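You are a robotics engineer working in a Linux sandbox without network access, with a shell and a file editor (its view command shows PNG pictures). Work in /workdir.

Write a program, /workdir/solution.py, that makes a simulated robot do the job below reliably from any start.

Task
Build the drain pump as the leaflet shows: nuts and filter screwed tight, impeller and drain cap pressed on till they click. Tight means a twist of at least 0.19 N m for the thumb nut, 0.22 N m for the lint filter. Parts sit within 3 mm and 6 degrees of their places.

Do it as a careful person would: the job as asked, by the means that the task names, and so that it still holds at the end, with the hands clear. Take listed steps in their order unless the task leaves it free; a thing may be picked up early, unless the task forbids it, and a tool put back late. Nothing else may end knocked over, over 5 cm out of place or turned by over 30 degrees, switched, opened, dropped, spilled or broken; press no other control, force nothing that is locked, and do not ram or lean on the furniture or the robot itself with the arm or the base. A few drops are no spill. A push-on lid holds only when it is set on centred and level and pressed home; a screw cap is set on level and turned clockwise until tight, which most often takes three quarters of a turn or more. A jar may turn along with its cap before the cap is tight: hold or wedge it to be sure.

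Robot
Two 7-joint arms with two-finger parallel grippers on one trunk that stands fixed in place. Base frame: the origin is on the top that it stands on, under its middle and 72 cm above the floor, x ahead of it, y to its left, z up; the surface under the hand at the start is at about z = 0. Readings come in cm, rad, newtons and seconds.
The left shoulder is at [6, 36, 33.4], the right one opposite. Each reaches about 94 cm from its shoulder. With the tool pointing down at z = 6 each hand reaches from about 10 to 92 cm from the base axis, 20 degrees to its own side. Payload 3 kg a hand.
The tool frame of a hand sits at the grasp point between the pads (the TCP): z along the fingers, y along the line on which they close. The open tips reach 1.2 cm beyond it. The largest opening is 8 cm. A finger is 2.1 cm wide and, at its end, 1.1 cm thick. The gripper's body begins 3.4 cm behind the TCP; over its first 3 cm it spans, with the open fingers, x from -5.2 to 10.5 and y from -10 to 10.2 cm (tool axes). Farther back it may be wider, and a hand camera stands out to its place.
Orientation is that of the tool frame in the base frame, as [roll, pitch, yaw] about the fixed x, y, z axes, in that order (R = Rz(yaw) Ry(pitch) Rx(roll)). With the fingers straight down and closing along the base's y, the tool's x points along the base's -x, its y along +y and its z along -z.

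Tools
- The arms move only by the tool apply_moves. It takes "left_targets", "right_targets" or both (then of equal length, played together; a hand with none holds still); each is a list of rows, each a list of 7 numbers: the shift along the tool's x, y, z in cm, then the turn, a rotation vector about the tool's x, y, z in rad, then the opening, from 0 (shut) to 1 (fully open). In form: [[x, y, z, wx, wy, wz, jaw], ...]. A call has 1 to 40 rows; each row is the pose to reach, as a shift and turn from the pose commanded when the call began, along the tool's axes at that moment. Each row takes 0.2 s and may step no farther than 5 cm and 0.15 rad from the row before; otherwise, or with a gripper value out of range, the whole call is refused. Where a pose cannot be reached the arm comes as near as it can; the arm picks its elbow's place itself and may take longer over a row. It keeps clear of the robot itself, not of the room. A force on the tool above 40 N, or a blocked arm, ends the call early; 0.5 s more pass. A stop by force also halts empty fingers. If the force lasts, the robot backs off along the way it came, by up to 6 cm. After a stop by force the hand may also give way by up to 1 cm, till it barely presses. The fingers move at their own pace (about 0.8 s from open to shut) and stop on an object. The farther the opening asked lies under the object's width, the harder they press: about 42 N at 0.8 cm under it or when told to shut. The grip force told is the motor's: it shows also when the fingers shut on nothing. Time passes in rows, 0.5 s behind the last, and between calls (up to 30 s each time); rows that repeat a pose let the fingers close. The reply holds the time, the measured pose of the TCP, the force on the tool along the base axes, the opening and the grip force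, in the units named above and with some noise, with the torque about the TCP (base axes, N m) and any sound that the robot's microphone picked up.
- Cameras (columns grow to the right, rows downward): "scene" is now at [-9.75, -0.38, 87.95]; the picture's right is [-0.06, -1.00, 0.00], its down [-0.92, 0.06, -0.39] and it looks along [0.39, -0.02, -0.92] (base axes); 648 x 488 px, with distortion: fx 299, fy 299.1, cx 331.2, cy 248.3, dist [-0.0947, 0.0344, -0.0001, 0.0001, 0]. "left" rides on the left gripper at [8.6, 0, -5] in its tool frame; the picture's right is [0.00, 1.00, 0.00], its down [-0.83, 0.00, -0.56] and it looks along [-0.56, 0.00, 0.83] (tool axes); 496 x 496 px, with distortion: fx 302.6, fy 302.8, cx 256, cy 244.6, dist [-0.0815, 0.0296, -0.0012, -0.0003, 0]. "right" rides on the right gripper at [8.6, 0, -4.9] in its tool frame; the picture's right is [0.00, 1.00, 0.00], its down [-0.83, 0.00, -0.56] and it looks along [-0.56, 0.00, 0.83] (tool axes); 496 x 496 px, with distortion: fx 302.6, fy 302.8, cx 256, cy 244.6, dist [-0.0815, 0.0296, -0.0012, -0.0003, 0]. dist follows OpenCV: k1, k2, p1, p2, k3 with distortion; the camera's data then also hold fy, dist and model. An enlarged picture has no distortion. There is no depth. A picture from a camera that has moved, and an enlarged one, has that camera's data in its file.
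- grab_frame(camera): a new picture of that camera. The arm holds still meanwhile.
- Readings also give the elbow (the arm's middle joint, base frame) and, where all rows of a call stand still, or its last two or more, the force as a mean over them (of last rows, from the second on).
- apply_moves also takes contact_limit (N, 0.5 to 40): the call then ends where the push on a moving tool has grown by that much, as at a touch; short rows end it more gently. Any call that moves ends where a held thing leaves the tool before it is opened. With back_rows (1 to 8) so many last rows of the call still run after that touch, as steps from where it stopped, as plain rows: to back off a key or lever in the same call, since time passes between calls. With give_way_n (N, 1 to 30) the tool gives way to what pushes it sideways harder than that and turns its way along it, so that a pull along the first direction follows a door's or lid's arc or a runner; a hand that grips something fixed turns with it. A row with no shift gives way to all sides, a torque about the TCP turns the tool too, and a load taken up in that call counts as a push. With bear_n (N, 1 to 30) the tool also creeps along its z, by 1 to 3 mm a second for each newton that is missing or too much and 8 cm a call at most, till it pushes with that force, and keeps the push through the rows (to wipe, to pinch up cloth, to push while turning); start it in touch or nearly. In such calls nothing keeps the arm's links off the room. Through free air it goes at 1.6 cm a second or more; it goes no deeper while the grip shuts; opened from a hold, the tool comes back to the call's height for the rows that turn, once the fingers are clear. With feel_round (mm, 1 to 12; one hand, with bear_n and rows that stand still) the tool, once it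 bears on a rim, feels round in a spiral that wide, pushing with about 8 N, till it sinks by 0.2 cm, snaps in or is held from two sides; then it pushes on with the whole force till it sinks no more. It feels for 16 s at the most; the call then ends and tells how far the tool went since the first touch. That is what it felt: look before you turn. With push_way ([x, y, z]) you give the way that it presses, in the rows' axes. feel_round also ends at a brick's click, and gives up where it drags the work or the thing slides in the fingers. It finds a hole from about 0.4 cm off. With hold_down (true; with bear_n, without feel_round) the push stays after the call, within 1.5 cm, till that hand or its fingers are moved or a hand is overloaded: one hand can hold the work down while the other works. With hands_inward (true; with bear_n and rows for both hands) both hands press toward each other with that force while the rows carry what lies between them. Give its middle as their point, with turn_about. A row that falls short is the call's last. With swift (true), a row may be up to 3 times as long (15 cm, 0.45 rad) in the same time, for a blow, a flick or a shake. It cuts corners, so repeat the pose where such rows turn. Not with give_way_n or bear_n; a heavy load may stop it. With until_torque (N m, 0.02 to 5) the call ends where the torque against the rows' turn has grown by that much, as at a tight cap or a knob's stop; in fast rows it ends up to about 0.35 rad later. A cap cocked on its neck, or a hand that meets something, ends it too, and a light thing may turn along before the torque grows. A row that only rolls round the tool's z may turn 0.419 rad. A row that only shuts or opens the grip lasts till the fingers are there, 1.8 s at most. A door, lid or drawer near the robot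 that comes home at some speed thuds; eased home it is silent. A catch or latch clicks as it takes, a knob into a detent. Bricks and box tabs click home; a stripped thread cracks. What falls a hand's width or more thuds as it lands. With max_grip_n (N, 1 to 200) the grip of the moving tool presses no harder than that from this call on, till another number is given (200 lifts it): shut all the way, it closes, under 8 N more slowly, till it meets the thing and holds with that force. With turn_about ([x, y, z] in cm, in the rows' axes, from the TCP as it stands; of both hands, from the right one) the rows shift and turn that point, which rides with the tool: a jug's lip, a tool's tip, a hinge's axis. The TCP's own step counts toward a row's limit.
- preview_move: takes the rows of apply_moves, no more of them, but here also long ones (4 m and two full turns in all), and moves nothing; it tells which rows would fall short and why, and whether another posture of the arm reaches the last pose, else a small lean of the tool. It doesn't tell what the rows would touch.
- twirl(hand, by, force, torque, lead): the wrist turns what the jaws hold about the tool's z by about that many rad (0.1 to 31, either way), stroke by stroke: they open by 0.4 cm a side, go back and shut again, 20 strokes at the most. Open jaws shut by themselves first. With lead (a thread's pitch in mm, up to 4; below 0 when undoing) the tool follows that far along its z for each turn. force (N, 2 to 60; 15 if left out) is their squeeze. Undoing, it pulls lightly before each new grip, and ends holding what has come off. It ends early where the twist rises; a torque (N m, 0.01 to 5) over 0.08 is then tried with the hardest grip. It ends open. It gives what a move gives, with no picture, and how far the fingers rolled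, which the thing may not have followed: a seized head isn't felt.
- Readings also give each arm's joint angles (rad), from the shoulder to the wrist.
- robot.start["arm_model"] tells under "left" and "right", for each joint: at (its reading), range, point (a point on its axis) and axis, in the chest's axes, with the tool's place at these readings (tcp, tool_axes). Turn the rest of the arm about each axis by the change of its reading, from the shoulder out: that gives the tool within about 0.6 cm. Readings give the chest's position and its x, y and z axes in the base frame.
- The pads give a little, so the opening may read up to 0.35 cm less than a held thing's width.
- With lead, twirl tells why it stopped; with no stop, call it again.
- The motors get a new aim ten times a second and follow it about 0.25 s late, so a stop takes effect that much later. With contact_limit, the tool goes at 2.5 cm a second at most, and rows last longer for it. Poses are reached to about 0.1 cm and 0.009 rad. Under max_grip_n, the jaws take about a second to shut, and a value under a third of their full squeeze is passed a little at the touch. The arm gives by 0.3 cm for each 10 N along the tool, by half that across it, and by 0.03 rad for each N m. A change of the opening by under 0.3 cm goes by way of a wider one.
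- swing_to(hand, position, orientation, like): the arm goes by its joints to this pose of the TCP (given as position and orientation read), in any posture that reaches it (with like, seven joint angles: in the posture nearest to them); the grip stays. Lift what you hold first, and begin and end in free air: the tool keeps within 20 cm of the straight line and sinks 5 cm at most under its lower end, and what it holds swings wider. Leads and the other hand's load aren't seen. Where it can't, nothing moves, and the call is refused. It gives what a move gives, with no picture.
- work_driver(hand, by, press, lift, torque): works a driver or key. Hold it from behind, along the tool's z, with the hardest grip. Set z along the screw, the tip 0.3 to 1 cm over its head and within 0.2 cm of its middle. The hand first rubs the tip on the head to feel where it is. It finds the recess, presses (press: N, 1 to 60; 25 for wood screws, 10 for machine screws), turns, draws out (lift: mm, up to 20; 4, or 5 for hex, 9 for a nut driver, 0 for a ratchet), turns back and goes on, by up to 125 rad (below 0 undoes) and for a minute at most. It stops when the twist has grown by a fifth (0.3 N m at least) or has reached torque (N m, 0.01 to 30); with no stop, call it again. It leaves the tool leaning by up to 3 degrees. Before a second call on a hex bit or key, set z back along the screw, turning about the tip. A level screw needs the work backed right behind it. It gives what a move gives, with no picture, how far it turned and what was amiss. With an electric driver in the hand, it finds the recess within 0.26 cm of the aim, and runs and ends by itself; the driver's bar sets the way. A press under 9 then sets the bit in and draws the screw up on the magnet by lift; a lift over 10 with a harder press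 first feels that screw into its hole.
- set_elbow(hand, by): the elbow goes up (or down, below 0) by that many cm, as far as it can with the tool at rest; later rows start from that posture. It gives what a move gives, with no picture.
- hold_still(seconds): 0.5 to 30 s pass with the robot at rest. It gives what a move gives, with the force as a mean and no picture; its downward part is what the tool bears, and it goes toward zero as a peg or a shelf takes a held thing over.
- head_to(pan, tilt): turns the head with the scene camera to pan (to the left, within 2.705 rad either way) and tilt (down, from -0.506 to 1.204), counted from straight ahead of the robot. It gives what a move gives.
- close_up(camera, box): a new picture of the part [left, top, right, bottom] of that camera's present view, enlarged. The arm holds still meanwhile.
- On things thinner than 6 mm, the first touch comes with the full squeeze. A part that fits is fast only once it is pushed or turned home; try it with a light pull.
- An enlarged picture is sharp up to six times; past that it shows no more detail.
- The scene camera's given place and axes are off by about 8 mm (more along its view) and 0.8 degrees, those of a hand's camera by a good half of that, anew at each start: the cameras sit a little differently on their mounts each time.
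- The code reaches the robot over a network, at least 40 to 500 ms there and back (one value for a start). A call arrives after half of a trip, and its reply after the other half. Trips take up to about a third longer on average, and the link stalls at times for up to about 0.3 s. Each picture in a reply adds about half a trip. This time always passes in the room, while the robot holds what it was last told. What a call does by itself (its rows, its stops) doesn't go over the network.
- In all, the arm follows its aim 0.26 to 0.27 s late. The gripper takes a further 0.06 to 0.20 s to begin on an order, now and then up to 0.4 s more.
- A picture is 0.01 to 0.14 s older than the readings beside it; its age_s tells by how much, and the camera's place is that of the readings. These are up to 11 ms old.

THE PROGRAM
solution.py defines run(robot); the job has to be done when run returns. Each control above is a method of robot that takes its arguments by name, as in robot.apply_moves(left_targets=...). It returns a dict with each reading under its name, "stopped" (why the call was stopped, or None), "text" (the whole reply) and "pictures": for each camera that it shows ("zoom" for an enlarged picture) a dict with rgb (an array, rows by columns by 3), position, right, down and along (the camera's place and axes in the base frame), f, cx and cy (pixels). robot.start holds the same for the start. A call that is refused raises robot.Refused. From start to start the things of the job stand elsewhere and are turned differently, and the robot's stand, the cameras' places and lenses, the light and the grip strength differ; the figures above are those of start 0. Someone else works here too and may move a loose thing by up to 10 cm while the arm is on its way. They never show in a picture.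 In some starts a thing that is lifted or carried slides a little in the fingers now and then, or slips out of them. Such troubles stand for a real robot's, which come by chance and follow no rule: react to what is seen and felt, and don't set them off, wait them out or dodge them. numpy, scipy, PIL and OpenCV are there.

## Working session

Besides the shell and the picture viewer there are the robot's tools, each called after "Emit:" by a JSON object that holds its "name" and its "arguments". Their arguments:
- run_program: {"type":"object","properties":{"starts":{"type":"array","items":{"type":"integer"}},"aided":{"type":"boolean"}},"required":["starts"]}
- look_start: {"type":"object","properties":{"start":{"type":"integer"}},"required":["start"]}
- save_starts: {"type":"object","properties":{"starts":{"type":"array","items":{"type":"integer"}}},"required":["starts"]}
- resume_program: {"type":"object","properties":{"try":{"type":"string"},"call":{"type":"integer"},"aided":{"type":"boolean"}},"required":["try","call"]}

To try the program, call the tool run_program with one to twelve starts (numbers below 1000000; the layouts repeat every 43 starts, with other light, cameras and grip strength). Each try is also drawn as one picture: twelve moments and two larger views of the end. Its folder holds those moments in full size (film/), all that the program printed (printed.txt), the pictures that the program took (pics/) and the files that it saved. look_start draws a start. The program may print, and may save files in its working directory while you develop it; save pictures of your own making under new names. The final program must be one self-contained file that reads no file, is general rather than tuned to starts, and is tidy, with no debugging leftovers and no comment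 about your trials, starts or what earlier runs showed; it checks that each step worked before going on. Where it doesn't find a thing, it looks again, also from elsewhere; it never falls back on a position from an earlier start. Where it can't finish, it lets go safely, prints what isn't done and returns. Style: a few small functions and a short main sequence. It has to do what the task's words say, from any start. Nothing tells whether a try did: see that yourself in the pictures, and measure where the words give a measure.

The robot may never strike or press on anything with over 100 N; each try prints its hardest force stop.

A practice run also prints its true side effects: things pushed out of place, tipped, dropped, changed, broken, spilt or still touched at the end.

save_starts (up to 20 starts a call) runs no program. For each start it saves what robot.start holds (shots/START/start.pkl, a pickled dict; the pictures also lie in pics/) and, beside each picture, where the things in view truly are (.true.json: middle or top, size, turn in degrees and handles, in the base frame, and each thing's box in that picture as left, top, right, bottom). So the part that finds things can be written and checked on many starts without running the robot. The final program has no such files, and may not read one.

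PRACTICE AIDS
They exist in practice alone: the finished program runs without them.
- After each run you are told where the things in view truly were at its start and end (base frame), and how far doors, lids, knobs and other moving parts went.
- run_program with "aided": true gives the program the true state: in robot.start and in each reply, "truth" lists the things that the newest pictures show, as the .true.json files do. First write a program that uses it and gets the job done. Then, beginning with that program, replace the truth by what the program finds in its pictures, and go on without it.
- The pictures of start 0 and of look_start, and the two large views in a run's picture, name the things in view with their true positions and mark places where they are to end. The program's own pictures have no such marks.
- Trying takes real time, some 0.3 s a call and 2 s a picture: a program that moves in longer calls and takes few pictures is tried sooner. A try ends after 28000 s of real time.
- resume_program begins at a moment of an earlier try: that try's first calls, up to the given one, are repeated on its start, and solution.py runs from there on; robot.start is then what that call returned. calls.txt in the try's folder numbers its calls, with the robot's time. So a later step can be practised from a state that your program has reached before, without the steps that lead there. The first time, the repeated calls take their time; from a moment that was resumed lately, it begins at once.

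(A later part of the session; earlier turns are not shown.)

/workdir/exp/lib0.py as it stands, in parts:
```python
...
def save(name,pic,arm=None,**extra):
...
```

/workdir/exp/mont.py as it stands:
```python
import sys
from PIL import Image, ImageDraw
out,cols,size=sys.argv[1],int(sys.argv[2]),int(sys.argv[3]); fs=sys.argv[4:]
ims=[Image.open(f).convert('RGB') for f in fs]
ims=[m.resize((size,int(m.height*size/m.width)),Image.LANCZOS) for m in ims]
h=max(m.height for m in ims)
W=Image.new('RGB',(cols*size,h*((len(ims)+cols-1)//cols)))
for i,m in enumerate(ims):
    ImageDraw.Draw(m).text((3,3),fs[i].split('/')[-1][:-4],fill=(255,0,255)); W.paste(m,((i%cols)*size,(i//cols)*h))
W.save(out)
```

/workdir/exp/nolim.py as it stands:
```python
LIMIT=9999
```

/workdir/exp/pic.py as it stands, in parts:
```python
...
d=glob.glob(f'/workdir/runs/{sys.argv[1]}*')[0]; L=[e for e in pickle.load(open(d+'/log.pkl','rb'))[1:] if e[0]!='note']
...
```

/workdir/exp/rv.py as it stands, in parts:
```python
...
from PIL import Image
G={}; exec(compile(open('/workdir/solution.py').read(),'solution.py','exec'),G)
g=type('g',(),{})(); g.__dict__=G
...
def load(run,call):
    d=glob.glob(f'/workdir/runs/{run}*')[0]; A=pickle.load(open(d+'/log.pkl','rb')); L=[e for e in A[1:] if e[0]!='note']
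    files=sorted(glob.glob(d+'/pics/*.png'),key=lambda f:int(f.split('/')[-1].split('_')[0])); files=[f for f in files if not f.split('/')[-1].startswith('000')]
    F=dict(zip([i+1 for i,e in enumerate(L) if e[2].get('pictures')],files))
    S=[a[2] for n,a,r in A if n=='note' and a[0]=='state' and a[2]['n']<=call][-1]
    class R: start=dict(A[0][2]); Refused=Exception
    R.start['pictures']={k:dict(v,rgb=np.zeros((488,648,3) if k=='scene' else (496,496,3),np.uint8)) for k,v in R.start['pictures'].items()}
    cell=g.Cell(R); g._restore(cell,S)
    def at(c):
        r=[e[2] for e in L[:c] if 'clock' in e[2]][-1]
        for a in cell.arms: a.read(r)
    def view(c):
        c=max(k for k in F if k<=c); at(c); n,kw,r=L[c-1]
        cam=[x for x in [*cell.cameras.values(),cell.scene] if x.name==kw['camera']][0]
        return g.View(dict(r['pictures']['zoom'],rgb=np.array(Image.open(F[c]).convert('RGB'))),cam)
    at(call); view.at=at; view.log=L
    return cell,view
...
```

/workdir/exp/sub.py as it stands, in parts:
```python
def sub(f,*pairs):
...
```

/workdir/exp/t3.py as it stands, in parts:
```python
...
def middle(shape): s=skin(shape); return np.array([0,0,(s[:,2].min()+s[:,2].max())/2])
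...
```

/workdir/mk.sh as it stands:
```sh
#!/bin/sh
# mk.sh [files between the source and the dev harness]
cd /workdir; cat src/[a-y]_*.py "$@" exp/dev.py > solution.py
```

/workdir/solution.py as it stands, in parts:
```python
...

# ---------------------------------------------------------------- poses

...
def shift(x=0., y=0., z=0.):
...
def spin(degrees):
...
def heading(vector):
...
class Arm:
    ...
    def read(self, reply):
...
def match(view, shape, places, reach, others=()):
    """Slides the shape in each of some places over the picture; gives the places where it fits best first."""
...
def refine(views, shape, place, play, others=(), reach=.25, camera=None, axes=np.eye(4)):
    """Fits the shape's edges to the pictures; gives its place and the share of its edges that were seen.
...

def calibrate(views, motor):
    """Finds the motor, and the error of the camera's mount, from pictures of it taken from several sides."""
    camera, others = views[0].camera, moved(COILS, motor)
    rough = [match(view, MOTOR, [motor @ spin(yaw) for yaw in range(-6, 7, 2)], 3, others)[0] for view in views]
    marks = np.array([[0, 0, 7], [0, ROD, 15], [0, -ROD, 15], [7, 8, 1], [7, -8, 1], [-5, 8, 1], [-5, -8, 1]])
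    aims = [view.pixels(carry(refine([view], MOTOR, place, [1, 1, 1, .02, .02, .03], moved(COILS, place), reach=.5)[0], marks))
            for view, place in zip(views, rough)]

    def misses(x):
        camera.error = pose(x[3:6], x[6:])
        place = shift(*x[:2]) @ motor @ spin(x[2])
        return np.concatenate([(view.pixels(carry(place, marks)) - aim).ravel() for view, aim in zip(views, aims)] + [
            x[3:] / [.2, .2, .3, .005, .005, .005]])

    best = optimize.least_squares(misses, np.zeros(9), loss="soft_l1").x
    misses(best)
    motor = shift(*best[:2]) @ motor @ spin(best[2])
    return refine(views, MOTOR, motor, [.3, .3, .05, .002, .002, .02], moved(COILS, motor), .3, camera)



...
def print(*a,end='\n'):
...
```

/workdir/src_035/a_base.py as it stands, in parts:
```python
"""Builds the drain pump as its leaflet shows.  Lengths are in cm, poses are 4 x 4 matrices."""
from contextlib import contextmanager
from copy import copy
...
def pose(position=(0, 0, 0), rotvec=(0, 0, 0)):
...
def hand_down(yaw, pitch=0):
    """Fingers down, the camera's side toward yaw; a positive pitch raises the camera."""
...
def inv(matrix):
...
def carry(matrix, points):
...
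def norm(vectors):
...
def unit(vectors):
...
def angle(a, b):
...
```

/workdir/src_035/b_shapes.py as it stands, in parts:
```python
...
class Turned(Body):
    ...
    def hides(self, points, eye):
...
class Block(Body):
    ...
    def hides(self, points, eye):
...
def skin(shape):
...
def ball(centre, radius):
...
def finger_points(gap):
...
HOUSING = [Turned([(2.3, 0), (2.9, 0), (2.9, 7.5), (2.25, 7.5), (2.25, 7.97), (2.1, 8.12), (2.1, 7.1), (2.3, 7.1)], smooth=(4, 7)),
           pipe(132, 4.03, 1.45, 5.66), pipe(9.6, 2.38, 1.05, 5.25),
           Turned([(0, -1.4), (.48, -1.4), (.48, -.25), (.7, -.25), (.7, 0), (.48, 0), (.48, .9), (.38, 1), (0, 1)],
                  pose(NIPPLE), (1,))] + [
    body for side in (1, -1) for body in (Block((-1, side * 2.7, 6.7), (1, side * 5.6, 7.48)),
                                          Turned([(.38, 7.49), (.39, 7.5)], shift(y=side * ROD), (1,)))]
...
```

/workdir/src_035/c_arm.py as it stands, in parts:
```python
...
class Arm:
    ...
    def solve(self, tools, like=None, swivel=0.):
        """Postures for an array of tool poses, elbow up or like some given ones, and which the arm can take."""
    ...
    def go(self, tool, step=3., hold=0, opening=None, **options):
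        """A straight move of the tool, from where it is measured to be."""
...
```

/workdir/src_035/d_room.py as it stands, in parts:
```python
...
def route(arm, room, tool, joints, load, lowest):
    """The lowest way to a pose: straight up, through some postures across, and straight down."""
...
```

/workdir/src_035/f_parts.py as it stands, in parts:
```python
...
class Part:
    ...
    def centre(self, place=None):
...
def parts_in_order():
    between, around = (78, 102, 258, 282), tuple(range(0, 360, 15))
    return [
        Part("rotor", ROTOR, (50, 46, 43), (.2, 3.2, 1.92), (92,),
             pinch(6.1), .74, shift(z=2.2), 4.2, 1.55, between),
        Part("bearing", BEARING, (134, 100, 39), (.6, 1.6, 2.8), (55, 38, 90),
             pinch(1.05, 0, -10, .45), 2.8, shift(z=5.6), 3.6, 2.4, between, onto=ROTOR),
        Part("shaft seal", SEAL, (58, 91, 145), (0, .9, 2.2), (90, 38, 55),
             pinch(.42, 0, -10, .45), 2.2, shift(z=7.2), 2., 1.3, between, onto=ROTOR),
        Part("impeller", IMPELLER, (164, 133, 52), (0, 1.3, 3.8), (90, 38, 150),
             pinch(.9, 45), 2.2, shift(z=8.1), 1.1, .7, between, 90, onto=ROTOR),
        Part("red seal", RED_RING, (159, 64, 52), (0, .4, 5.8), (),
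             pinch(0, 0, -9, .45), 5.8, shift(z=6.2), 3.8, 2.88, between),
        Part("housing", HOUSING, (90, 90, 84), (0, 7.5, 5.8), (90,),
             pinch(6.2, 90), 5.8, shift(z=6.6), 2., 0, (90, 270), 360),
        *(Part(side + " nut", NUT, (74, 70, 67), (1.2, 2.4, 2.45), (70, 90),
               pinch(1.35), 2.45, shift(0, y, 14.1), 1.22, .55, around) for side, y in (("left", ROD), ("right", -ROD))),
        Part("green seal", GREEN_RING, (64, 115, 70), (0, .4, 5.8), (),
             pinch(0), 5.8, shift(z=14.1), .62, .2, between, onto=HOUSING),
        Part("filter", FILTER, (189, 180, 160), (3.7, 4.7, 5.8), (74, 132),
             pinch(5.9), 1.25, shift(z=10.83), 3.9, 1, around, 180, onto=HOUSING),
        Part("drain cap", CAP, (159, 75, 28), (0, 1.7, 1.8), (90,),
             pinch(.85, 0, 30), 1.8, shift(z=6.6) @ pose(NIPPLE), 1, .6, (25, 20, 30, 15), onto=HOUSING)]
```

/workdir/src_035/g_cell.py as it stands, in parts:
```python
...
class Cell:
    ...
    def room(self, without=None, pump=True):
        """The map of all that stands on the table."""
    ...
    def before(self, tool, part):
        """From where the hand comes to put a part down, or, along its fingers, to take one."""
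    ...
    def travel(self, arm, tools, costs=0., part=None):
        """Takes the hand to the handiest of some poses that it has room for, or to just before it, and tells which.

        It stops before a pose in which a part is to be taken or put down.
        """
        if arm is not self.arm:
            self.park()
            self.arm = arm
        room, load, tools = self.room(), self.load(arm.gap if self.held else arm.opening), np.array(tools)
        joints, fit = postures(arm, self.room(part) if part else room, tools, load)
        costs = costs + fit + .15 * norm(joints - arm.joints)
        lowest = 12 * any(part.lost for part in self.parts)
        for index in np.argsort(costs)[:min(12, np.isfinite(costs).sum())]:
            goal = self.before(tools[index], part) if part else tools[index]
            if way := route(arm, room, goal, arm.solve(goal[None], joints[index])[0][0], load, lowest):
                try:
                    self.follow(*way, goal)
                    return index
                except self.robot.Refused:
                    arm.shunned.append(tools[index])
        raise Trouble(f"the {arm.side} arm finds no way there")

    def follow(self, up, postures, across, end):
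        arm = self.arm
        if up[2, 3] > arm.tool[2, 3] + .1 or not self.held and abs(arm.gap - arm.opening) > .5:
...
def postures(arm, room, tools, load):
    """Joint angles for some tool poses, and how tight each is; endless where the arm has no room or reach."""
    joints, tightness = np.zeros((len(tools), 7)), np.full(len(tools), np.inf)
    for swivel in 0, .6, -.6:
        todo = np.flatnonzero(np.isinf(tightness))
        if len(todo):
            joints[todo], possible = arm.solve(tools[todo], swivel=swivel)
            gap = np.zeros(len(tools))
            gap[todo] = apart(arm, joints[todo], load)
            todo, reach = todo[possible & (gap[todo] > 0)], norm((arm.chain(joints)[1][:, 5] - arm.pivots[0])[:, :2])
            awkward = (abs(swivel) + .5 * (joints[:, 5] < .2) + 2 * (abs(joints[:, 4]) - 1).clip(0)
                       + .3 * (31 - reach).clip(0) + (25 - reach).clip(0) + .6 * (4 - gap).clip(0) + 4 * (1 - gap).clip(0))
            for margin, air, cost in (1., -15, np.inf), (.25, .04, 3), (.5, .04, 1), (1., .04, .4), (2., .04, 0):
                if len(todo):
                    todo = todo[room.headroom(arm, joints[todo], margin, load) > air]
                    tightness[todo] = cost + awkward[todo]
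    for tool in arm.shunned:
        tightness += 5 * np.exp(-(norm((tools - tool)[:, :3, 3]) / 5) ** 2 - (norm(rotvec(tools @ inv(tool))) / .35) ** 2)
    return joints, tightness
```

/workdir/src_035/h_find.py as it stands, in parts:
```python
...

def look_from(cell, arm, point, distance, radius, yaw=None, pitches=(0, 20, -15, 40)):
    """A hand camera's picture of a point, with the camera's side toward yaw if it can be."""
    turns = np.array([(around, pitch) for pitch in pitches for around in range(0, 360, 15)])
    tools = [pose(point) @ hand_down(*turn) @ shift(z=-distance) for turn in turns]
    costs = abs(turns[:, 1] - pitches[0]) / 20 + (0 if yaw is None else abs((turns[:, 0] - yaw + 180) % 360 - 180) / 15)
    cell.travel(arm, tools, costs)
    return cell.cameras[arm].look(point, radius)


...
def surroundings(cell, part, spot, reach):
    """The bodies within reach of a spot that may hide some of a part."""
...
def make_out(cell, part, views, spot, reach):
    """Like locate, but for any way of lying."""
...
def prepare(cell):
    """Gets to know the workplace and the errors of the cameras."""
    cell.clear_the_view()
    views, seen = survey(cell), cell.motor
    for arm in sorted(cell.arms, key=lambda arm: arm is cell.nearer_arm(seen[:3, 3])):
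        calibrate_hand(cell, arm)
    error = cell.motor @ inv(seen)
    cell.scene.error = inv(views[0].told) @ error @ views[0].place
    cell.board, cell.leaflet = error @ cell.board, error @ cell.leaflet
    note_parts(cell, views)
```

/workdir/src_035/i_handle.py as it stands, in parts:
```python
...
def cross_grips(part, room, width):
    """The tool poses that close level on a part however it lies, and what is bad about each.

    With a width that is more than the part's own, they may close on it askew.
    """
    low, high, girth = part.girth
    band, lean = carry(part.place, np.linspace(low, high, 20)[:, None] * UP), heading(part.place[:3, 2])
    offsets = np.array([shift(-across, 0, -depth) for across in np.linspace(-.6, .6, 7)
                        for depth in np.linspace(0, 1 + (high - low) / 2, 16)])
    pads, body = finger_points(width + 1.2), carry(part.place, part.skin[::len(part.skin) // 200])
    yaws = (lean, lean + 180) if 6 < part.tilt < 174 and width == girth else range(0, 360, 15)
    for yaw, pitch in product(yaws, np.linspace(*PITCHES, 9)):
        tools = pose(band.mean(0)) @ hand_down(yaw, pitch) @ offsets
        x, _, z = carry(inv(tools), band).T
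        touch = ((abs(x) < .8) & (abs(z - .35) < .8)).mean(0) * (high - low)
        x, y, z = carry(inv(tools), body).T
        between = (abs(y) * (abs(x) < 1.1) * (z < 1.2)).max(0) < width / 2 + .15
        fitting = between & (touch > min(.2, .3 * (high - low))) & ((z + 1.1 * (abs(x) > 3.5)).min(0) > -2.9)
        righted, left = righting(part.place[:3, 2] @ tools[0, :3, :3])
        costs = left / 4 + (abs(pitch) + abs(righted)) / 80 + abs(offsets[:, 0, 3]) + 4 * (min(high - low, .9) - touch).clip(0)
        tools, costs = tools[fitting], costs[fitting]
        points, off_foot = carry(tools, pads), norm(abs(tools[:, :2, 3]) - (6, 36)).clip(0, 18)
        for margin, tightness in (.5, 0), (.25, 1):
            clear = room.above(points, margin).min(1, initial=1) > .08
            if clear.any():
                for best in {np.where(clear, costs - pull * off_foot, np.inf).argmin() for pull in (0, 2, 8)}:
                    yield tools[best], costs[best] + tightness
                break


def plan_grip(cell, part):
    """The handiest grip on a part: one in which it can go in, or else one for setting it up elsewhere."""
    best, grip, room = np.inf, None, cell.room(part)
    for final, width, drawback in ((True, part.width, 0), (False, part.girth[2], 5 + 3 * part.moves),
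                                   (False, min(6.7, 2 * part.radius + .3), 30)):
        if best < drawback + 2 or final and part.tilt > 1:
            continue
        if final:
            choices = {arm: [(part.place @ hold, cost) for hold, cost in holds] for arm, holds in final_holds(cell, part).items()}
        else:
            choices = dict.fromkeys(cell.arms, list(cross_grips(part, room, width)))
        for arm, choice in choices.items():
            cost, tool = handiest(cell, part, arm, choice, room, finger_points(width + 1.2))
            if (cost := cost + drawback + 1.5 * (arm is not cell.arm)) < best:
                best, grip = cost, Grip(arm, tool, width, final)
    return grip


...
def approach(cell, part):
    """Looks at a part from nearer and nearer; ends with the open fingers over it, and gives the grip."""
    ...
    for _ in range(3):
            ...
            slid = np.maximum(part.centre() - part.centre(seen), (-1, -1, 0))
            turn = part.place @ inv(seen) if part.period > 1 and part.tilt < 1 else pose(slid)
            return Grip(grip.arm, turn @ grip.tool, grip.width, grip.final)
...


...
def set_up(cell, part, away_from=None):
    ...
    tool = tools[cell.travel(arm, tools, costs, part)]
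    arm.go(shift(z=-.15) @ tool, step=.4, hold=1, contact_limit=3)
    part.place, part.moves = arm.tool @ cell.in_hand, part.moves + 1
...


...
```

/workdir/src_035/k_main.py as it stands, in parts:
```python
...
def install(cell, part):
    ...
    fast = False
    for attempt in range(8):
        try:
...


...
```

```bash
cd /workdir && awk '$1>=45 && $1<=300' runs/036_start35/out.txt | grep -v 'held\|motor' | cut -c1-150; echo; awk '$1>=405 && $1<=450' runs/036_start31/out.txt | cut -c1-150
```

```text
46    calib left 0.73 [30.45 11.82  1.07] 0.08
46    noted bearing 0.56 [40.88 46.11  0.8 ] 0
46    noted shaft seal 0.76 [15.13 -2.9   0.45] 0
46    noted impeller 0.83 [20.98 17.95  2.02] 0
46    noted red seal 0.85 [33.49 33.48  2.03] 0
46    noted housing 0.75 [ 19.5  -14.69   5.18] 0
46    noted left nut 0.77 [15.37 18.86  1.2 ] 0
46    noted right nut 0.76 [15.28  7.21  1.2 ] 0
46    noted drain cap 0.72 [20.59 -4.66  2.11] 0
46    noted green seal 0.54 [40.91 36.99  2.02] 0
46    noted filter 0.68 [ 34.72 -25.09   2.77] 74
46 # 46 rotor t 81.1
51    candidate 0.31 [46.95 16.46  3.49] 0
51    candidate 0.10 [34.26  2.96  4.57] 0
51    candidate 0.51 [45.06 16.63  0.92] 100
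57    far 0.64 [48.65 16.66  1.97] 85
61    near 0.81 0.76 [48.52 16.66  2.02] 74 left cross 180
65    near 0.73 0.74 [48.51 16.67  2.01] 74 left cross 180
71    gap 1.84 1.92 False
73 Trying again: the rotor slipped out of the fingers
80    refind 0.77 [30.44 11.82  1.07] 0.16
86    candidate 0.31 [47.06 16.46  3.49] 0
86    candidate 0.04 [37.84 21.12  4.48] 8
86    candidate 0.47 [45.38 16.67  0.94] 97
92    far 0.57 [48.98 16.69  1.98] 88
96    far 0.39 [48.69 16.51  1.64] 112
96    candidate 0.27 [38.1  23.71  4.54] 20
106    candidate 0.11 [ 35.75 -54.25   3.49] 0
106    candidate 0.03 [ 29.17 -54.26   3.49] 0
106    candidate 0.25 [ 36.01 -53.95   0.97] 90
106    candidate 0.25 [ 29.09 -53.3    0.95] 94
110    candidate 0.30 [47.68 16.8   3.5 ] 6
110    candidate 0.24 [50.85 16.22  3.49] 0
110    candidate 0.49 [51.81 16.54  0.91] 88
113    far 0.49 [49.05 16.71  2.92] 50
117    far 0.50 [48.76 16.68  1.8 ] 106
121    near 0.47 0.29 [48.76 16.69  1.69] 102 left cross 180
121 Trying again: the rotor is not where it was just seen
128    refind 0.75 [30.42 11.8   1.07] 0.13
131    far 0.59 [48.62 16.67  2.69] 58
134    far 0.35 [51.72 16.89  2.49] 136
141    candidate 0.32 [47.07 16.65  3.49] 0
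141    candidate 0.06 [34.42  2.89  4.57] 0
141    candidate 0.52 [45.38 16.67  0.95] 96
147    far 0.62 [48.9  16.69  1.98] 84
151    near 0.63 0.52 [48.83 16.7   2.01] 77 left cross -180
155    near 0.73 0.67 [48.74 16.71  2.1 ] 71 left cross -180
159    near 0.73 0.73 [48.74 16.71  2.11] 71 left cross -180
164    gap 1.85 1.92 False
169    set up [38.01 -5.75  4.45] 33 -0.06
175    far 0.78 [35.83 -4.73  2.18] 91
189    near 0.51 0.37 [35.86 -4.74  2.08] 93 right cross 151
189 Trying again: the rotor is not where it was just seen
196    refind 0.66 [30.45 11.97  1.07] -0.07
199    far 0.81 [35.84 -4.59  2.08] 91
204    near 0.70 0.80 [35.87 -4.57  2.02] 90 right cross 151
207    gap 1.82 1.92 False
213    set up [40.   -7.97  4.63] 14 -0.11
219    far 0.71 [39.78 -7.22  4.58] 0
223    near 0.76 0.82 [39.79 -7.22  4.58] 0 right final -70
226    gap 0.7 0.74 False
240    down 1.36 [0.12 0.05 3.56] t0.3
240 # 240 rotor in t 597.3
244    RESULT rotor True -0.01
244 # 244 bearing t 599.7
254    far 0.88 [40.87 45.98  0.8 ] 0
258    near 0.85 0.88 [40.87 45.99  0.8 ] 0 left cross -90
262    gap 2.67 2.8 False
264 Trying again: the bearing slipped out of the fingers
270    refind 0.75 [30.42 11.81  1.07] 0.13
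276    candidate 0.75 [40.33 46.37  0.8 ] 0
280    far 0.89 [40.35 46.22  0.8 ] 0
284    near 0.73 0.89 [40.35 46.26  0.8 ] 0 left cross -90
287    gap 2.62 2.8 False
292    set up [37.98 -6.09  1.85] 0 -0.12

406    held 0.89 [-0.07 -0.01 -0.08] [ 1.91 -0.86 -0.  ]
407    motor 0.44 [-0.02  0.    0.01] -0.57  guide 0.57 [-0.01 -0.    6.6 ] 
414    down 0.11 [-0.1   0.09 14.22] t0.3
414 # 414 green seal in t 1153.5
418    motor 0.51 [-0.02  0.03  0.  ] -0.33  sits 0.79 [-0.09  0.06 14.12] t0.9
418    RESULT green seal True 0.02
418 # 418 filter t 1156.0
421    far 0.61 [ 24.32 -14.88   4.61] 0
425    near 0.32 0.02 [ 24.32 -14.88   4.61] 0 left final 171
425 Trying again: the filter is not where it was just seen
431    refind 0.63 [30.26  1.92  1.01] -0.30
434    far 0.48 [ 20.27 -15.37   4.02] 117
437    far 0.16 [ 22.16 -16.17   5.02] 159
444    candidate 0.53 [ 27.94 -24.08   4.62] 0
```

```bash
cd /workdir && python3 exp/pic.py 036_start28 /tmp/m1.png 2 360 290 314; python3 exp/pic.py 036_start30 /tmp/m2.png 6 240 321 329 333 346 355 359;  python3 exp/pic.py 036_start35 /tmp/m3.png 6 240 57 92 96 113 131 189; python3 -c "
from PIL import Image
ims=[Image.open('/tmp/m%d.png'%i) for i in (1,2,3)]
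o=Image.new('RGB',(max(i.width for i in ims),sum(i.height for i in ims))); y=0
for i in ims: o.paste(i,(0,y)); y+=i.height
o.save('/tmp/m.png')"
```

```text
['329_zoom.png', '355_zoom.png']
['364_zoom.png', '373_zoom.png', '377_zoom.png', '391_zoom.png', '400_zoom.png', '405_zoom.png']
['072_zoom.png', '113_zoom.png', '118_zoom.png', '138_zoom.png', '158_zoom.png', '222_zoom.png']
```

View /tmp/m.png

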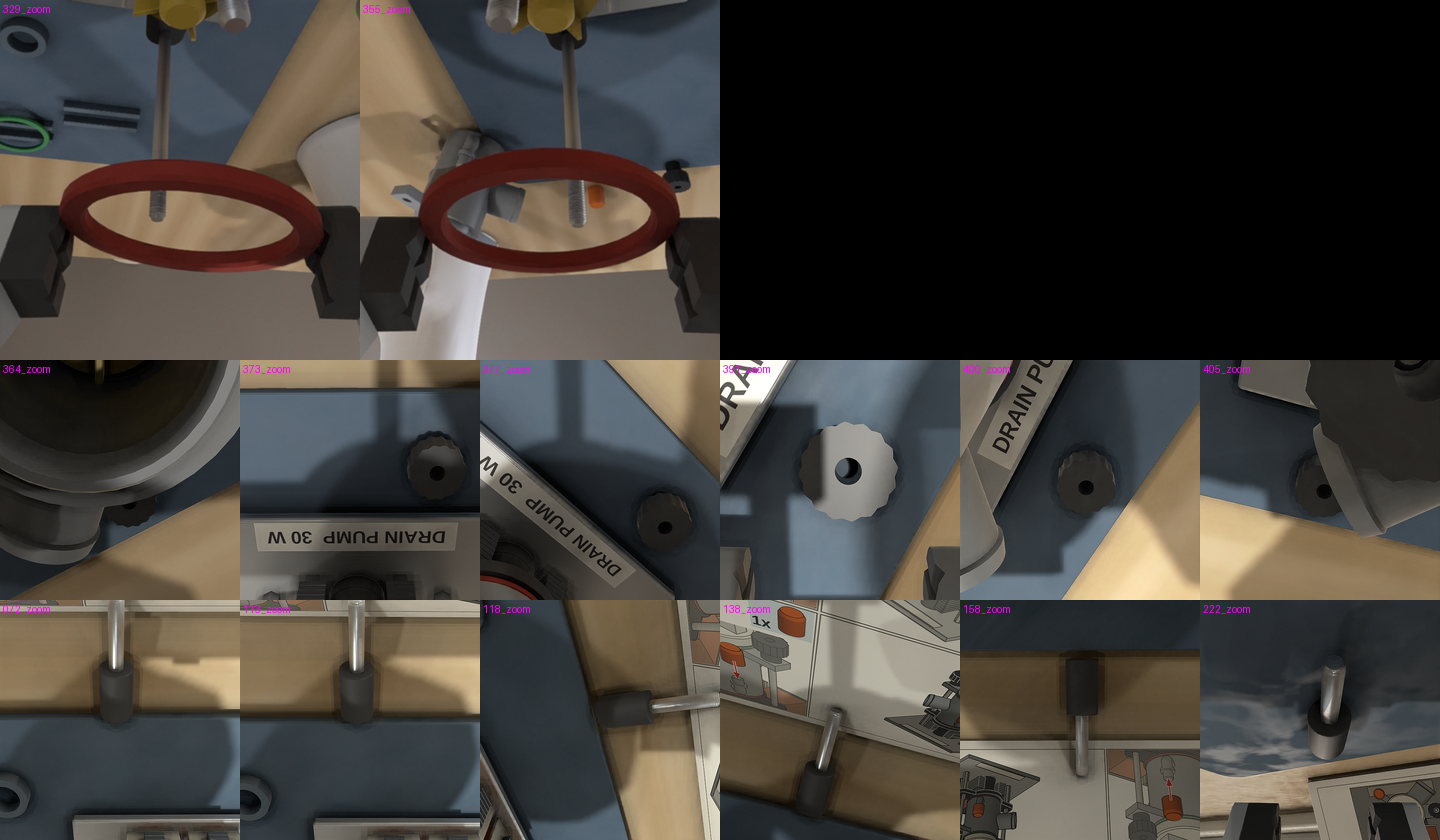

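```bash
cd /workdir && export OMP_NUM_THREADS=1 && cat > /tmp/a.py <<'E'
exec(open('/workdir/exp/rv.py').read())
import re
src=open('/workdir/solution.py').read(); a=src.index('def calibrate(views'); b=src.index('# ------',a); code=src[a:b]
exec(code.replace('def calibrate','def cal2').replace('[.3, .3, .05, .002, .002, .02]','[.3, .3, 0, 0, 0, .02]'),G)
res={0:[],1:[]}
for s in range(28,36):
    run='036_start%d'%s
    cell,view=load(run,60); out=open(f'/workdir/runs/{run}/out.txt').read().split('\n')
    cal={l.split()[2]:int(l.split()[0]) for l in out if ' calib ' in l}
    pics=[i+1 for i,e in enumerate(view.log) if e[2].get('pictures')]
    err={0:{},1:{}}
    for side,c in cal.items():
        vs=[view(k) for k in [k for k in pics if k<=c][-3:]]; cam=vs[0].camera
        err[0][side]=cam.error.copy(); cam.error=np.eye(4)
        m,sc=g.cal2(vs,g.shift(*cell.motor[:2,3],1)@g.spin(g.heading(cell.motor[:3,0]))); err[1][side]=cam.error.copy()
        print(s,side,'%.2f'%sc,m[:3,3],err[0][side][:3,3],err[1][side][:3,3])
    name=None;far=None
    for l in out:
        if m:=re.match(r'\d+ # \d+ (.*) t ',l): name=m.group(1)
        if ' far ' in l: far=int(l.split()[0])
        if (m:=re.match(r'(\d+) +near (\S+) (\S+) \[(.*)\] 0 (\w+) final',l)) and float(m.group(3))>.5:
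            c=np.array(m.group(4).split(),float); part=[p for p in cell.parts if p.name==name][0]
            if part.period>1 or part.shape in g.RINGS: continue
            vs=[view(int(m.group(1))),view(far)]
            if vs[0].camera is not vs[1].camera: continue
            floor=round(c[2]-part.middle[2])
            for k in 0,1:
                vs[0].camera.error=err[k][vs[0].camera.name]
                P,sc=g.refine(vs,part.shape,g.shift(*c[:2],floor),[.5,.5,.3,0,0,0],(),.3); P2,sc2=g.refine(vs,part.shape,g.shift(*c[:2],floor),[.5,.5,.01,0,0,0],(),.3)
                res[k].append((P[2,3]-floor,sc,sc2))
    print('   ',np.array(res[0])[-5:,0],np.array(res[1])[-5:,0])
for k in 0,1: r=np.array(res[k]); print(k,len(r),r.mean(0),r.std(0),abs(r[:,0]).max(),r[:,2].min())
E
python3 /tmp/a.py
```

```text
28 right 0.58 [30.44 11.97  1.  ] [-0.12 -0.98  0.4 ] [-0.18 -0.97  0.42]
28 left 0.59 [30.57 12.02  1.  ] [ 0.14 -0.07  0.13] [ 0.13 -0.07  0.16]Traceback (most recent call last):
  File "/tmp/a.py", line 22, in <module>
    c=np.array(m.group(4).split(),float); part=[p for p in cell.parts if p.name==name][0]
                                               ~~~~~~~~~~~~~~~~~~~~~~~~~~~~~~~~~~~~~~~^^^
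IndexError: list index out of range
```

```bash
cd /workdir && export OMP_NUM_THREADS=1 && sed -i "s/name=m.group(1)/name=m.group(1).removesuffix(' held').removesuffix(' in')/" /tmp/a.py && python3 /tmp/a.py
```

```text
28 right 0.58 [30.44 11.97  1.  ] [-0.12 -0.98  0.4 ] [-0.18 -0.97  0.42]
28 left 0.59 [30.57 12.02  1.  ] [ 0.14 -0.07  0.13] [ 0.13 -0.07  0.16]
    [0.15 0.07 0.04 0.06 0.11] [0.14 0.05 0.03 0.06 0.09]
29 right 0.57 [30.49  2.05  1.  ] [-0.3   0.07 -0.01] [-0.29  0.05 -0.09]
29 left 0.59 [30.52  2.17  1.  ] [ 0.13 -0.48  0.06] [ 0.13 -0.48  0.09]
    [ 0.16  0.05 -0.09 -0.03  0.16] [ 0.13  0.03 -0.05 -0.01  0.11]
30 right 0.69 [30.52  1.97  1.  ] [-0.02  0.23 -0.26] [-0.05  0.25 -0.26]
30 left 0.64 [30.6   2.09  1.  ] [ 0.1   0.06 -0.76] [ 0.09  0.06 -0.78]
    [ 0.04 -0.02  0.03  0.05  0.06] [ 0.05 -0.    0.05  0.07  0.09]
31 right 0.60 [30.53  2.05  1.  ] [-0.22  0.58  0.03] [-0.21  0.59  0.03]
31 left 0.60 [30.46  1.95  1.  ] [ 0.12  0.69 -0.71] [ 0.12  0.7  -0.69]
    [0.06 0.02 0.03 0.03 0.06] [0.07 0.03 0.03 0.02 0.06]
32 left 0.65 [25.59 -2.93  1.  ] [ 0.18  0.22 -0.  ] [0.19 0.22 0.03]
32 right 0.62 [25.49 -3.    1.  ] [ 0.1  -0.14 -0.16] [ 0.1  -0.13 -0.17]
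    [0.1  0.05 0.14 0.11 0.06] [0.11 0.04 0.12 0.08 0.04]
33 right 0.69 [30.48 11.96  1.  ] [ 0.21 -0.17  0.62] [ 0.19 -0.17  0.64]
33 left 0.57 [30.66 12.02  1.  ] [ 0.34  0.56 -0.37] [ 0.34  0.56 -0.29]
    [0.04 0.06 0.05 0.07 0.12] [0.02 0.04 0.03 0.05 0.09]
34 right 0.75 [30.53  1.97  1.  ] [ 0.09 -0.14 -0.2 ] [ 0.08 -0.13 -0.21]
34 left 0.63 [30.42  2.08  1.  ] [-0.23  0.11  0.5 ] [-0.22  0.11  0.54]
    [0.04 0.02 0.08 0.11 0.2 ] [0.04 0.03 0.05 0.08 0.17]
35 right 0.70 [30.48 11.97  1.  ] [-0.31  0.05  0.15] [-0.32  0.05  0.14]
35 left 0.70 [30.45 11.83  1.  ] [-0.15  0.47 -0.73] [-0.19  0.47 -0.66]
    [ 0.07  0.02 -0.05 -0.02  0.16] [ 0.07  0.02 -0.04 -0.01  0.17]
0 45 [0.06 0.78 0.73] [0.06 0.08 0.1 ] 0.20472650303209639 0.5293321814891105
1 45 [0.06 0.78 0.74] [0.05 0.08 0.09] 0.1733901405141811 0.5586758135958299
```

```bash
cd /workdir && export OMP_NUM_THREADS=1 && cat > /tmp/e.py <<'E'
exec(open('/workdir/exp/sub.py').read())
sub('e_sight.py',("[.3, .3, .05, .002, .002, .02]","[.3, .3, 0, 0, 0, .02]"))
sub('f_parts.py',("(.2, 3.2, 1.92), (92,),","(.2, 3.2, 1.92), (92, 74),"))
sub('k_main.py',("for attempt in range(8):","for attempt in range(12):"))
sub('g_cell.py',("""        lowest = 12 * any(part.lost for part in self.parts)
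        for index in np.argsort(costs)[:min(12, np.isfinite(costs).sum())]:
            goal = self.before(tools[index], part) if part else tools[index]
            if way := route(arm, room, goal, arm.solve(goal[None], joints[index])[0][0], load, lowest):
                try:
                    self.follow(*way, goal)
                    return index
                except self.robot.Refused:
                    arm.shunned.append(tools[index])
""","""        for index in np.argsort(costs)[:min(12, np.isfinite(costs).sum())]:
            goal = self.before(tools[index], part) if part else tools[index]
            for lowest in 12 * any(other.lost for other in self.parts), 21:
                way = route(arm, room, goal, arm.solve(goal[None], joints[index])[0][0], load, lowest)
                if not way:
                    break
                with suppress(self.robot.Refused):
                    self.follow(*way, goal)
                    return index
            else:
                arm.shunned.append(tools[index])
"""),("awkward = (abs(swivel) + .5","awkward = (np.maximum(abs(swivel), 2 * abs(joints[:, 2]) - 1) + .5"))
sub('a_base.py',("import contextmanager","import contextmanager, suppress"))
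sub('h_find.py',("""def look_from(cell, arm, point, distance, radius, yaw=None, pitches=(0, 20, -15, 40)):
    \"\"\"A hand camera's picture of a point, with the camera's side toward yaw if it can be.\"\"\"
    turns = np.array([(around, pitch) for pitch in pitches for around in range(0, 360, 15)])
    tools = [pose(point) @ hand_down(*turn) @ shift(z=-distance) for turn in turns]
    costs = abs(turns[:, 1] - pitches[0]) / 20 + (0 if yaw is None else abs((turns[:, 0] - yaw + 180) % 360 - 180) / 15)
    cell.travel(arm, tools, costs)
""","""def look_from(cell, arm, point, distance, radius, yaw, pitches=(0, 20, -15, 40), past=()):
    \"\"\"A hand camera's picture of a point, past some bodies and with the camera's side toward yaw if it can be.\"\"\"
    turns = np.array([(around, pitch) for pitch in pitches for around in range(0, 360, 15)])
    tools = np.array([pose(point) @ hand_down(*turn) @ shift(z=-distance) for turn in turns])
    costs = abs(turns[:, 1] - pitches[0]) / 20 + abs((turns[:, 0] - yaw + 180) % 360 - 180) / 15
    for aim in ball(point, 1.5)[::40] if past else ():
        eyes = (tools @ cell.cameras[arm].mount)[:, :3, 3]
        costs += 1.5 * np.any([body.hides(aim + 9 * unit(eyes - aim) * (norm(eyes - aim)[:, None] / 9), aim) for body in past], 0)
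    cell.travel(arm, tools, costs)
"""),("""    cell.board, cell.leaflet = error @ cell.board, error @ cell.leaflet
""","""    cell.board, cell.leaflet = error @ cell.board, error @ cell.leaflet
"""))
E
python3 /tmp/e.py; grep -n "look_from(" src/*.py | cut -c1-170
```

```text
src/h_find.py:46:def look_from(cell, arm, point, distance, radius, yaw, pitches=(0, 20, -15, 40), past=()):
src/h_find.py:60:        views = [look_from(cell, arm, cell.motor[:3, 3] + 7 * UP, distance, 11, yaw, (pitch, 10))
src/h_find.py:75:        view = look_from(cell, arm, cell.motor[:3, 3] + 7 * UP, 26, 19, yaw)
src/h_find.py:223:            yield [look_from(cell, cell.nearer_arm(piece), piece, 27, 15, heading(piece - cell.motor[:3, 3]))]
src/i_handle.py:117:        views.insert(0, look_from(cell, arm, spot, 15, part.radius + 3.5, yaw + turn))
src/j_fit.py:90:            look_from(cell, arm, point, 14, 9, heading(arm.tool[:3, 0]) + turn)
```

```bash
cd /workdir && export OMP_NUM_THREADS=1 && cat > /tmp/e.py <<'E'
exec(open('/workdir/exp/sub.py').read())
sub('h_find.py',("""    for aim in ball(point, 1.5)[::40] if past else ():
        eyes = (tools @ cell.cameras[arm].mount)[:, :3, 3]
        costs += 1.5 * np.any([body.hides(aim + 9 * unit(eyes - aim) * (norm(eyes - aim)[:, None] / 9), aim) for body in past], 0)
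""","""    for aim in ball(point, 1.5)[::40]:
        costs += 1.5 * np.any([body.hides((tools @ cell.cameras[arm].mount)[:, :3, 3], aim) for body in past], 0)
"""))
sub('i_handle.py',("look_from(cell, arm, spot, 15, part.radius + 3.5, yaw + turn))","look_from(cell, arm, spot, 15, part.radius + 3.5, yaw + turn, past=surroundings(cell, part, spot, 9)[1:]))"),
("""    pads, body = finger_points(width + 1.2), carry(part.place, part.skin[::len(part.skin) // 200])
""","""    pads, body = finger_points(width + 1.2), carry(part.place, part.skin)
"""),
("""        tools = pose(band.mean(0)) @ hand_down(yaw, pitch) @ offsets
        x, _, z = carry(inv(tools), band).T
        touch = ((abs(x) < .8) & (abs(z - .35) < .8)).mean(0) * (high - low)
        x, y, z = carry(inv(tools), body).T
        between = (abs(y) * (abs(x) < 1.1) * (z < 1.2)).max(0) < width / 2 + .15
        fitting = between & (touch > min(.2, .3 * (high - low))) & ((z + 1.1 * (abs(x) > 3.5)).min(0) > -2.9)
""","""        deepest = pose(band.mean(0)) @ hand_down(yaw, pitch)
        tools, points = deepest @ offsets, carry(inv(deepest), body)
        x, _, z = carry(inv(tools), band).T
        touch = ((abs(x) < .8) & (abs(z - .35) < .8)).mean(0) * (high - low)
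        x, _, z = (points[abs(points[:, 1]) > width / 2 + .2] - offsets[:, None, :3, 3]).T
        fitting = (touch > min(.2, .3 * (high - low))) & ~((abs(x) < 1.3) & (z < 1.4)).any(0)
        fitting &= (points[:, 2] + 1.1 * (abs(points[:, 0]) > 4)).min() > offsets[:, 2, 3] - 2.9
"""),
("if best < drawback + 2 or final and part.tilt > 1:","if best < drawback + 2 or final and part.tilt > (30 if part.shape is HOUSING else 1):"),
("if part.period > 1 and part.tilt < 1 else","if part.period > 1 and (grip.final or part.tilt < 1) else"),
("arm.go(shift(z=-.15) @ tool, step=.4,","arm.go(shift(z=-.15) @ tool, step=.3,"))
E
python3 /tmp/e.py; ./mk.sh; cat > /tmp/a.py <<'E'
exec(open('/workdir/exp/rv.py').read())
cell,view=load('036_start28',346); part=cell.parts[5]
for c in (346,416,444):
    vs=[view(c),view(c-4)]; part.place=g.pose((17.7,-11.35,0)); t=time.time()
    part.place,s=g.make_out(cell,part,vs,np.array([17.7,-11.35,4.7]) if c==346 else np.array([18.8,-8.8,4.9]),3); print('%.2f'%s,part.centre(),part.tilt,'%.0fs'%(time.time()-t)); t=time.time()
    grip=g.plan_grip(cell,part); print(grip.arm.side,grip.final,grip.width,(g.inv(part.place)@grip.tool)[:3,3],g.heading((g.inv(part.place)@grip.tool)[:3,0]),'%.1fs'%(time.time()-t))
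    for w in 5.8,6.7:
        t=time.time(); L=list(g.cross_grips(part,cell.room(part),w)); print(w,len(L),sorted({round(g.heading((g.inv(part.place)@T)[:3,0])) for T,_ in L})[::4],'%.1fs'%(time.time()-t))
cell,view=load('036_start35',57); part=cell.parts[0]
for c in 57,92,113,131,147:
    part.place=g.pose((45,16,0)); P,s=g.make_out(cell,part,[view(c)],np.array([46.5,16.6,1]),3); print(c,'%.2f'%s,part.centre(P),g.angle(P[:3,2],g.UP))
E
python3 /tmp/a.py
```

```text
0.58 [ 17.72 -11.35   4.66] 13.254006210154119 42s
left True 5.8 [-0.    0.    7.35] 89.99999999999999 0.7s
5.8 0 [] 0.2s
6.7 49 [-144, -123, -96, -72, -65, -52, 37, 66, 97, 112, 126, 130] 1.5s
0.62 [18.84 -8.82  4.94] 24.130630753297396 41s
left True 5.8 [-0.    0.    7.35] 89.99999999999999 0.7s
5.8 0 [] 0.2s
6.7 20 [-70, -54, 110, 122, 131] 1.7s
0.58 [18.78 -8.81  4.89] 21.627980541327393 44s
left True 5.8 [0.   0.   7.35] 89.99999999999999 0.6s
5.8 0 [] 0.2s
6.7 30 [-93, -72, -58, -42, 94, 118, 126, 139] 1.4s
57 0.81 [48.53 16.66  1.98] 75.5336646763056
92 0.83 [48.75 16.68  2.05] 73.06023648465012
113 0.77 [48.69 16.7   2.02] 73.5366010235183
131 0.77 [48.73 16.67  2.13] 71.82096363012414
147 0.85 [48.74 16.69  2.05] 72.84545518322574
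```

```bash
cd /workdir && export OMP_NUM_THREADS=1 && ./mk.sh exp/nolim.py && (timeout 500 python3 exp/fk2.py 0 12 > /tmp/f1.txt 2>&1 & timeout 400 python3 exp/fk3.py 120 140 > /tmp/f2.txt 2>&1; wait); grep -v unreach /tmp/f1.txt | cut -c1-200; cut -c1-200 /tmp/f2.txt
```

```text
layout 0
501 The pump is built.
507 calls 507 clock 655.8110114248391 real 136 cpu 124
  relays ['[48.  28.   0.4] 0 -0.15', '[48.  30.   0.9] 0 -0.15', '[ 32.   -14.     2.15] 0 -0.15', '[ 34.   -16.     2.25] 52 -0.15', '[ 34.   -16.     2.26] 33 -0.15']
layout 12
481 The pump is built.
487 calls 487 clock 596.5308581182862 real 140 cpu 261
  relays ['[30.   26.    2.35] 90 -0.15', '[ 42.   -36.     1.27] 61 -0.15', '[ 38.  -34.    0.4] 0 -0.15', '[ 40.  -34.    0.9] 0 -0.15', '[40.   -4.    1.82] 0 -0.15']
120 ok filter [ 13.5 -16.9] rel [-17.  -18.9] r20 t 0 az90 1 42s 4s 
121 ok left nut [23.8 31.6] rel [-6.7 24.6] r18 t 0 az-104 1 43s 4s 
122 ok filter [ 20.3 -24.7] rel [-10.2 -36.7] r18 t 74 az32 3 109s 55s 
123 ok right nut [ 17.1 -17.3] rel [ -8.4 -19.3] r22 t 0 az-90 1 40s 4s 
124 ok green seal [44.8 47.7] rel [14.3 35.7] r41 t 0 az153 2 82s 25s 
125 ok filter [ 22.7 -40.8] rel [ -7.8 -37.8] r17 t 0 az0 2 66s 15s 
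126 ok rotor [15.4 26.1] rel [-15.1  24.1] r14 t 0 az165 2 85s 14s 
127 ok rotor [ 20.  -18.3] rel [ -5.5 -15.3] r23 t 92 az-20 3 134s 48s 
128 ok right nut [16.6 14.8] rel [-13.9  32.8] r24 t 0 az-102 2 81s 13s 
129 ok red seal [ 31.4 -33.1] rel [  0.9 -25.1] r26 t 0 az-104 2 75s 21s 
130 ok red seal [ 30.6 -55.3] rel [  0.1 -37.3] r31 t 0 az-73 2 80s 17s 
131 ok right nut [ 19.7 -16.5] rel [ -5.8 -13.5] r24 t 0 az-165 1 41s 4s 
132 ok bearing [23.5 49. ] rel [-7. 37.] r22 t 55 az-72 2 83s 13s 
133 ok drain cap [ 33.  -13.6] rel [  7.5 -10.6] r35 t 90 az143 4 129s 63s 
134 ok drain cap [12.7 -1. ] rel [-17.8 -13. ] r36 t 90 az15 2 72s 23s 
135 ok left nut [ 12.4 -21. ] rel [-13.1 -18. ] r16 t 70 az-64 3 88s 44s 
136 ok bearing [16.4 45.8] rel [-14.1  33.8] r14 t 0 az98 2 75s 18s 
```

```bash
cd /workdir && ./mk.sh && rm -rf src_037 && cp -r src src_037
```

```text
(no output)
```

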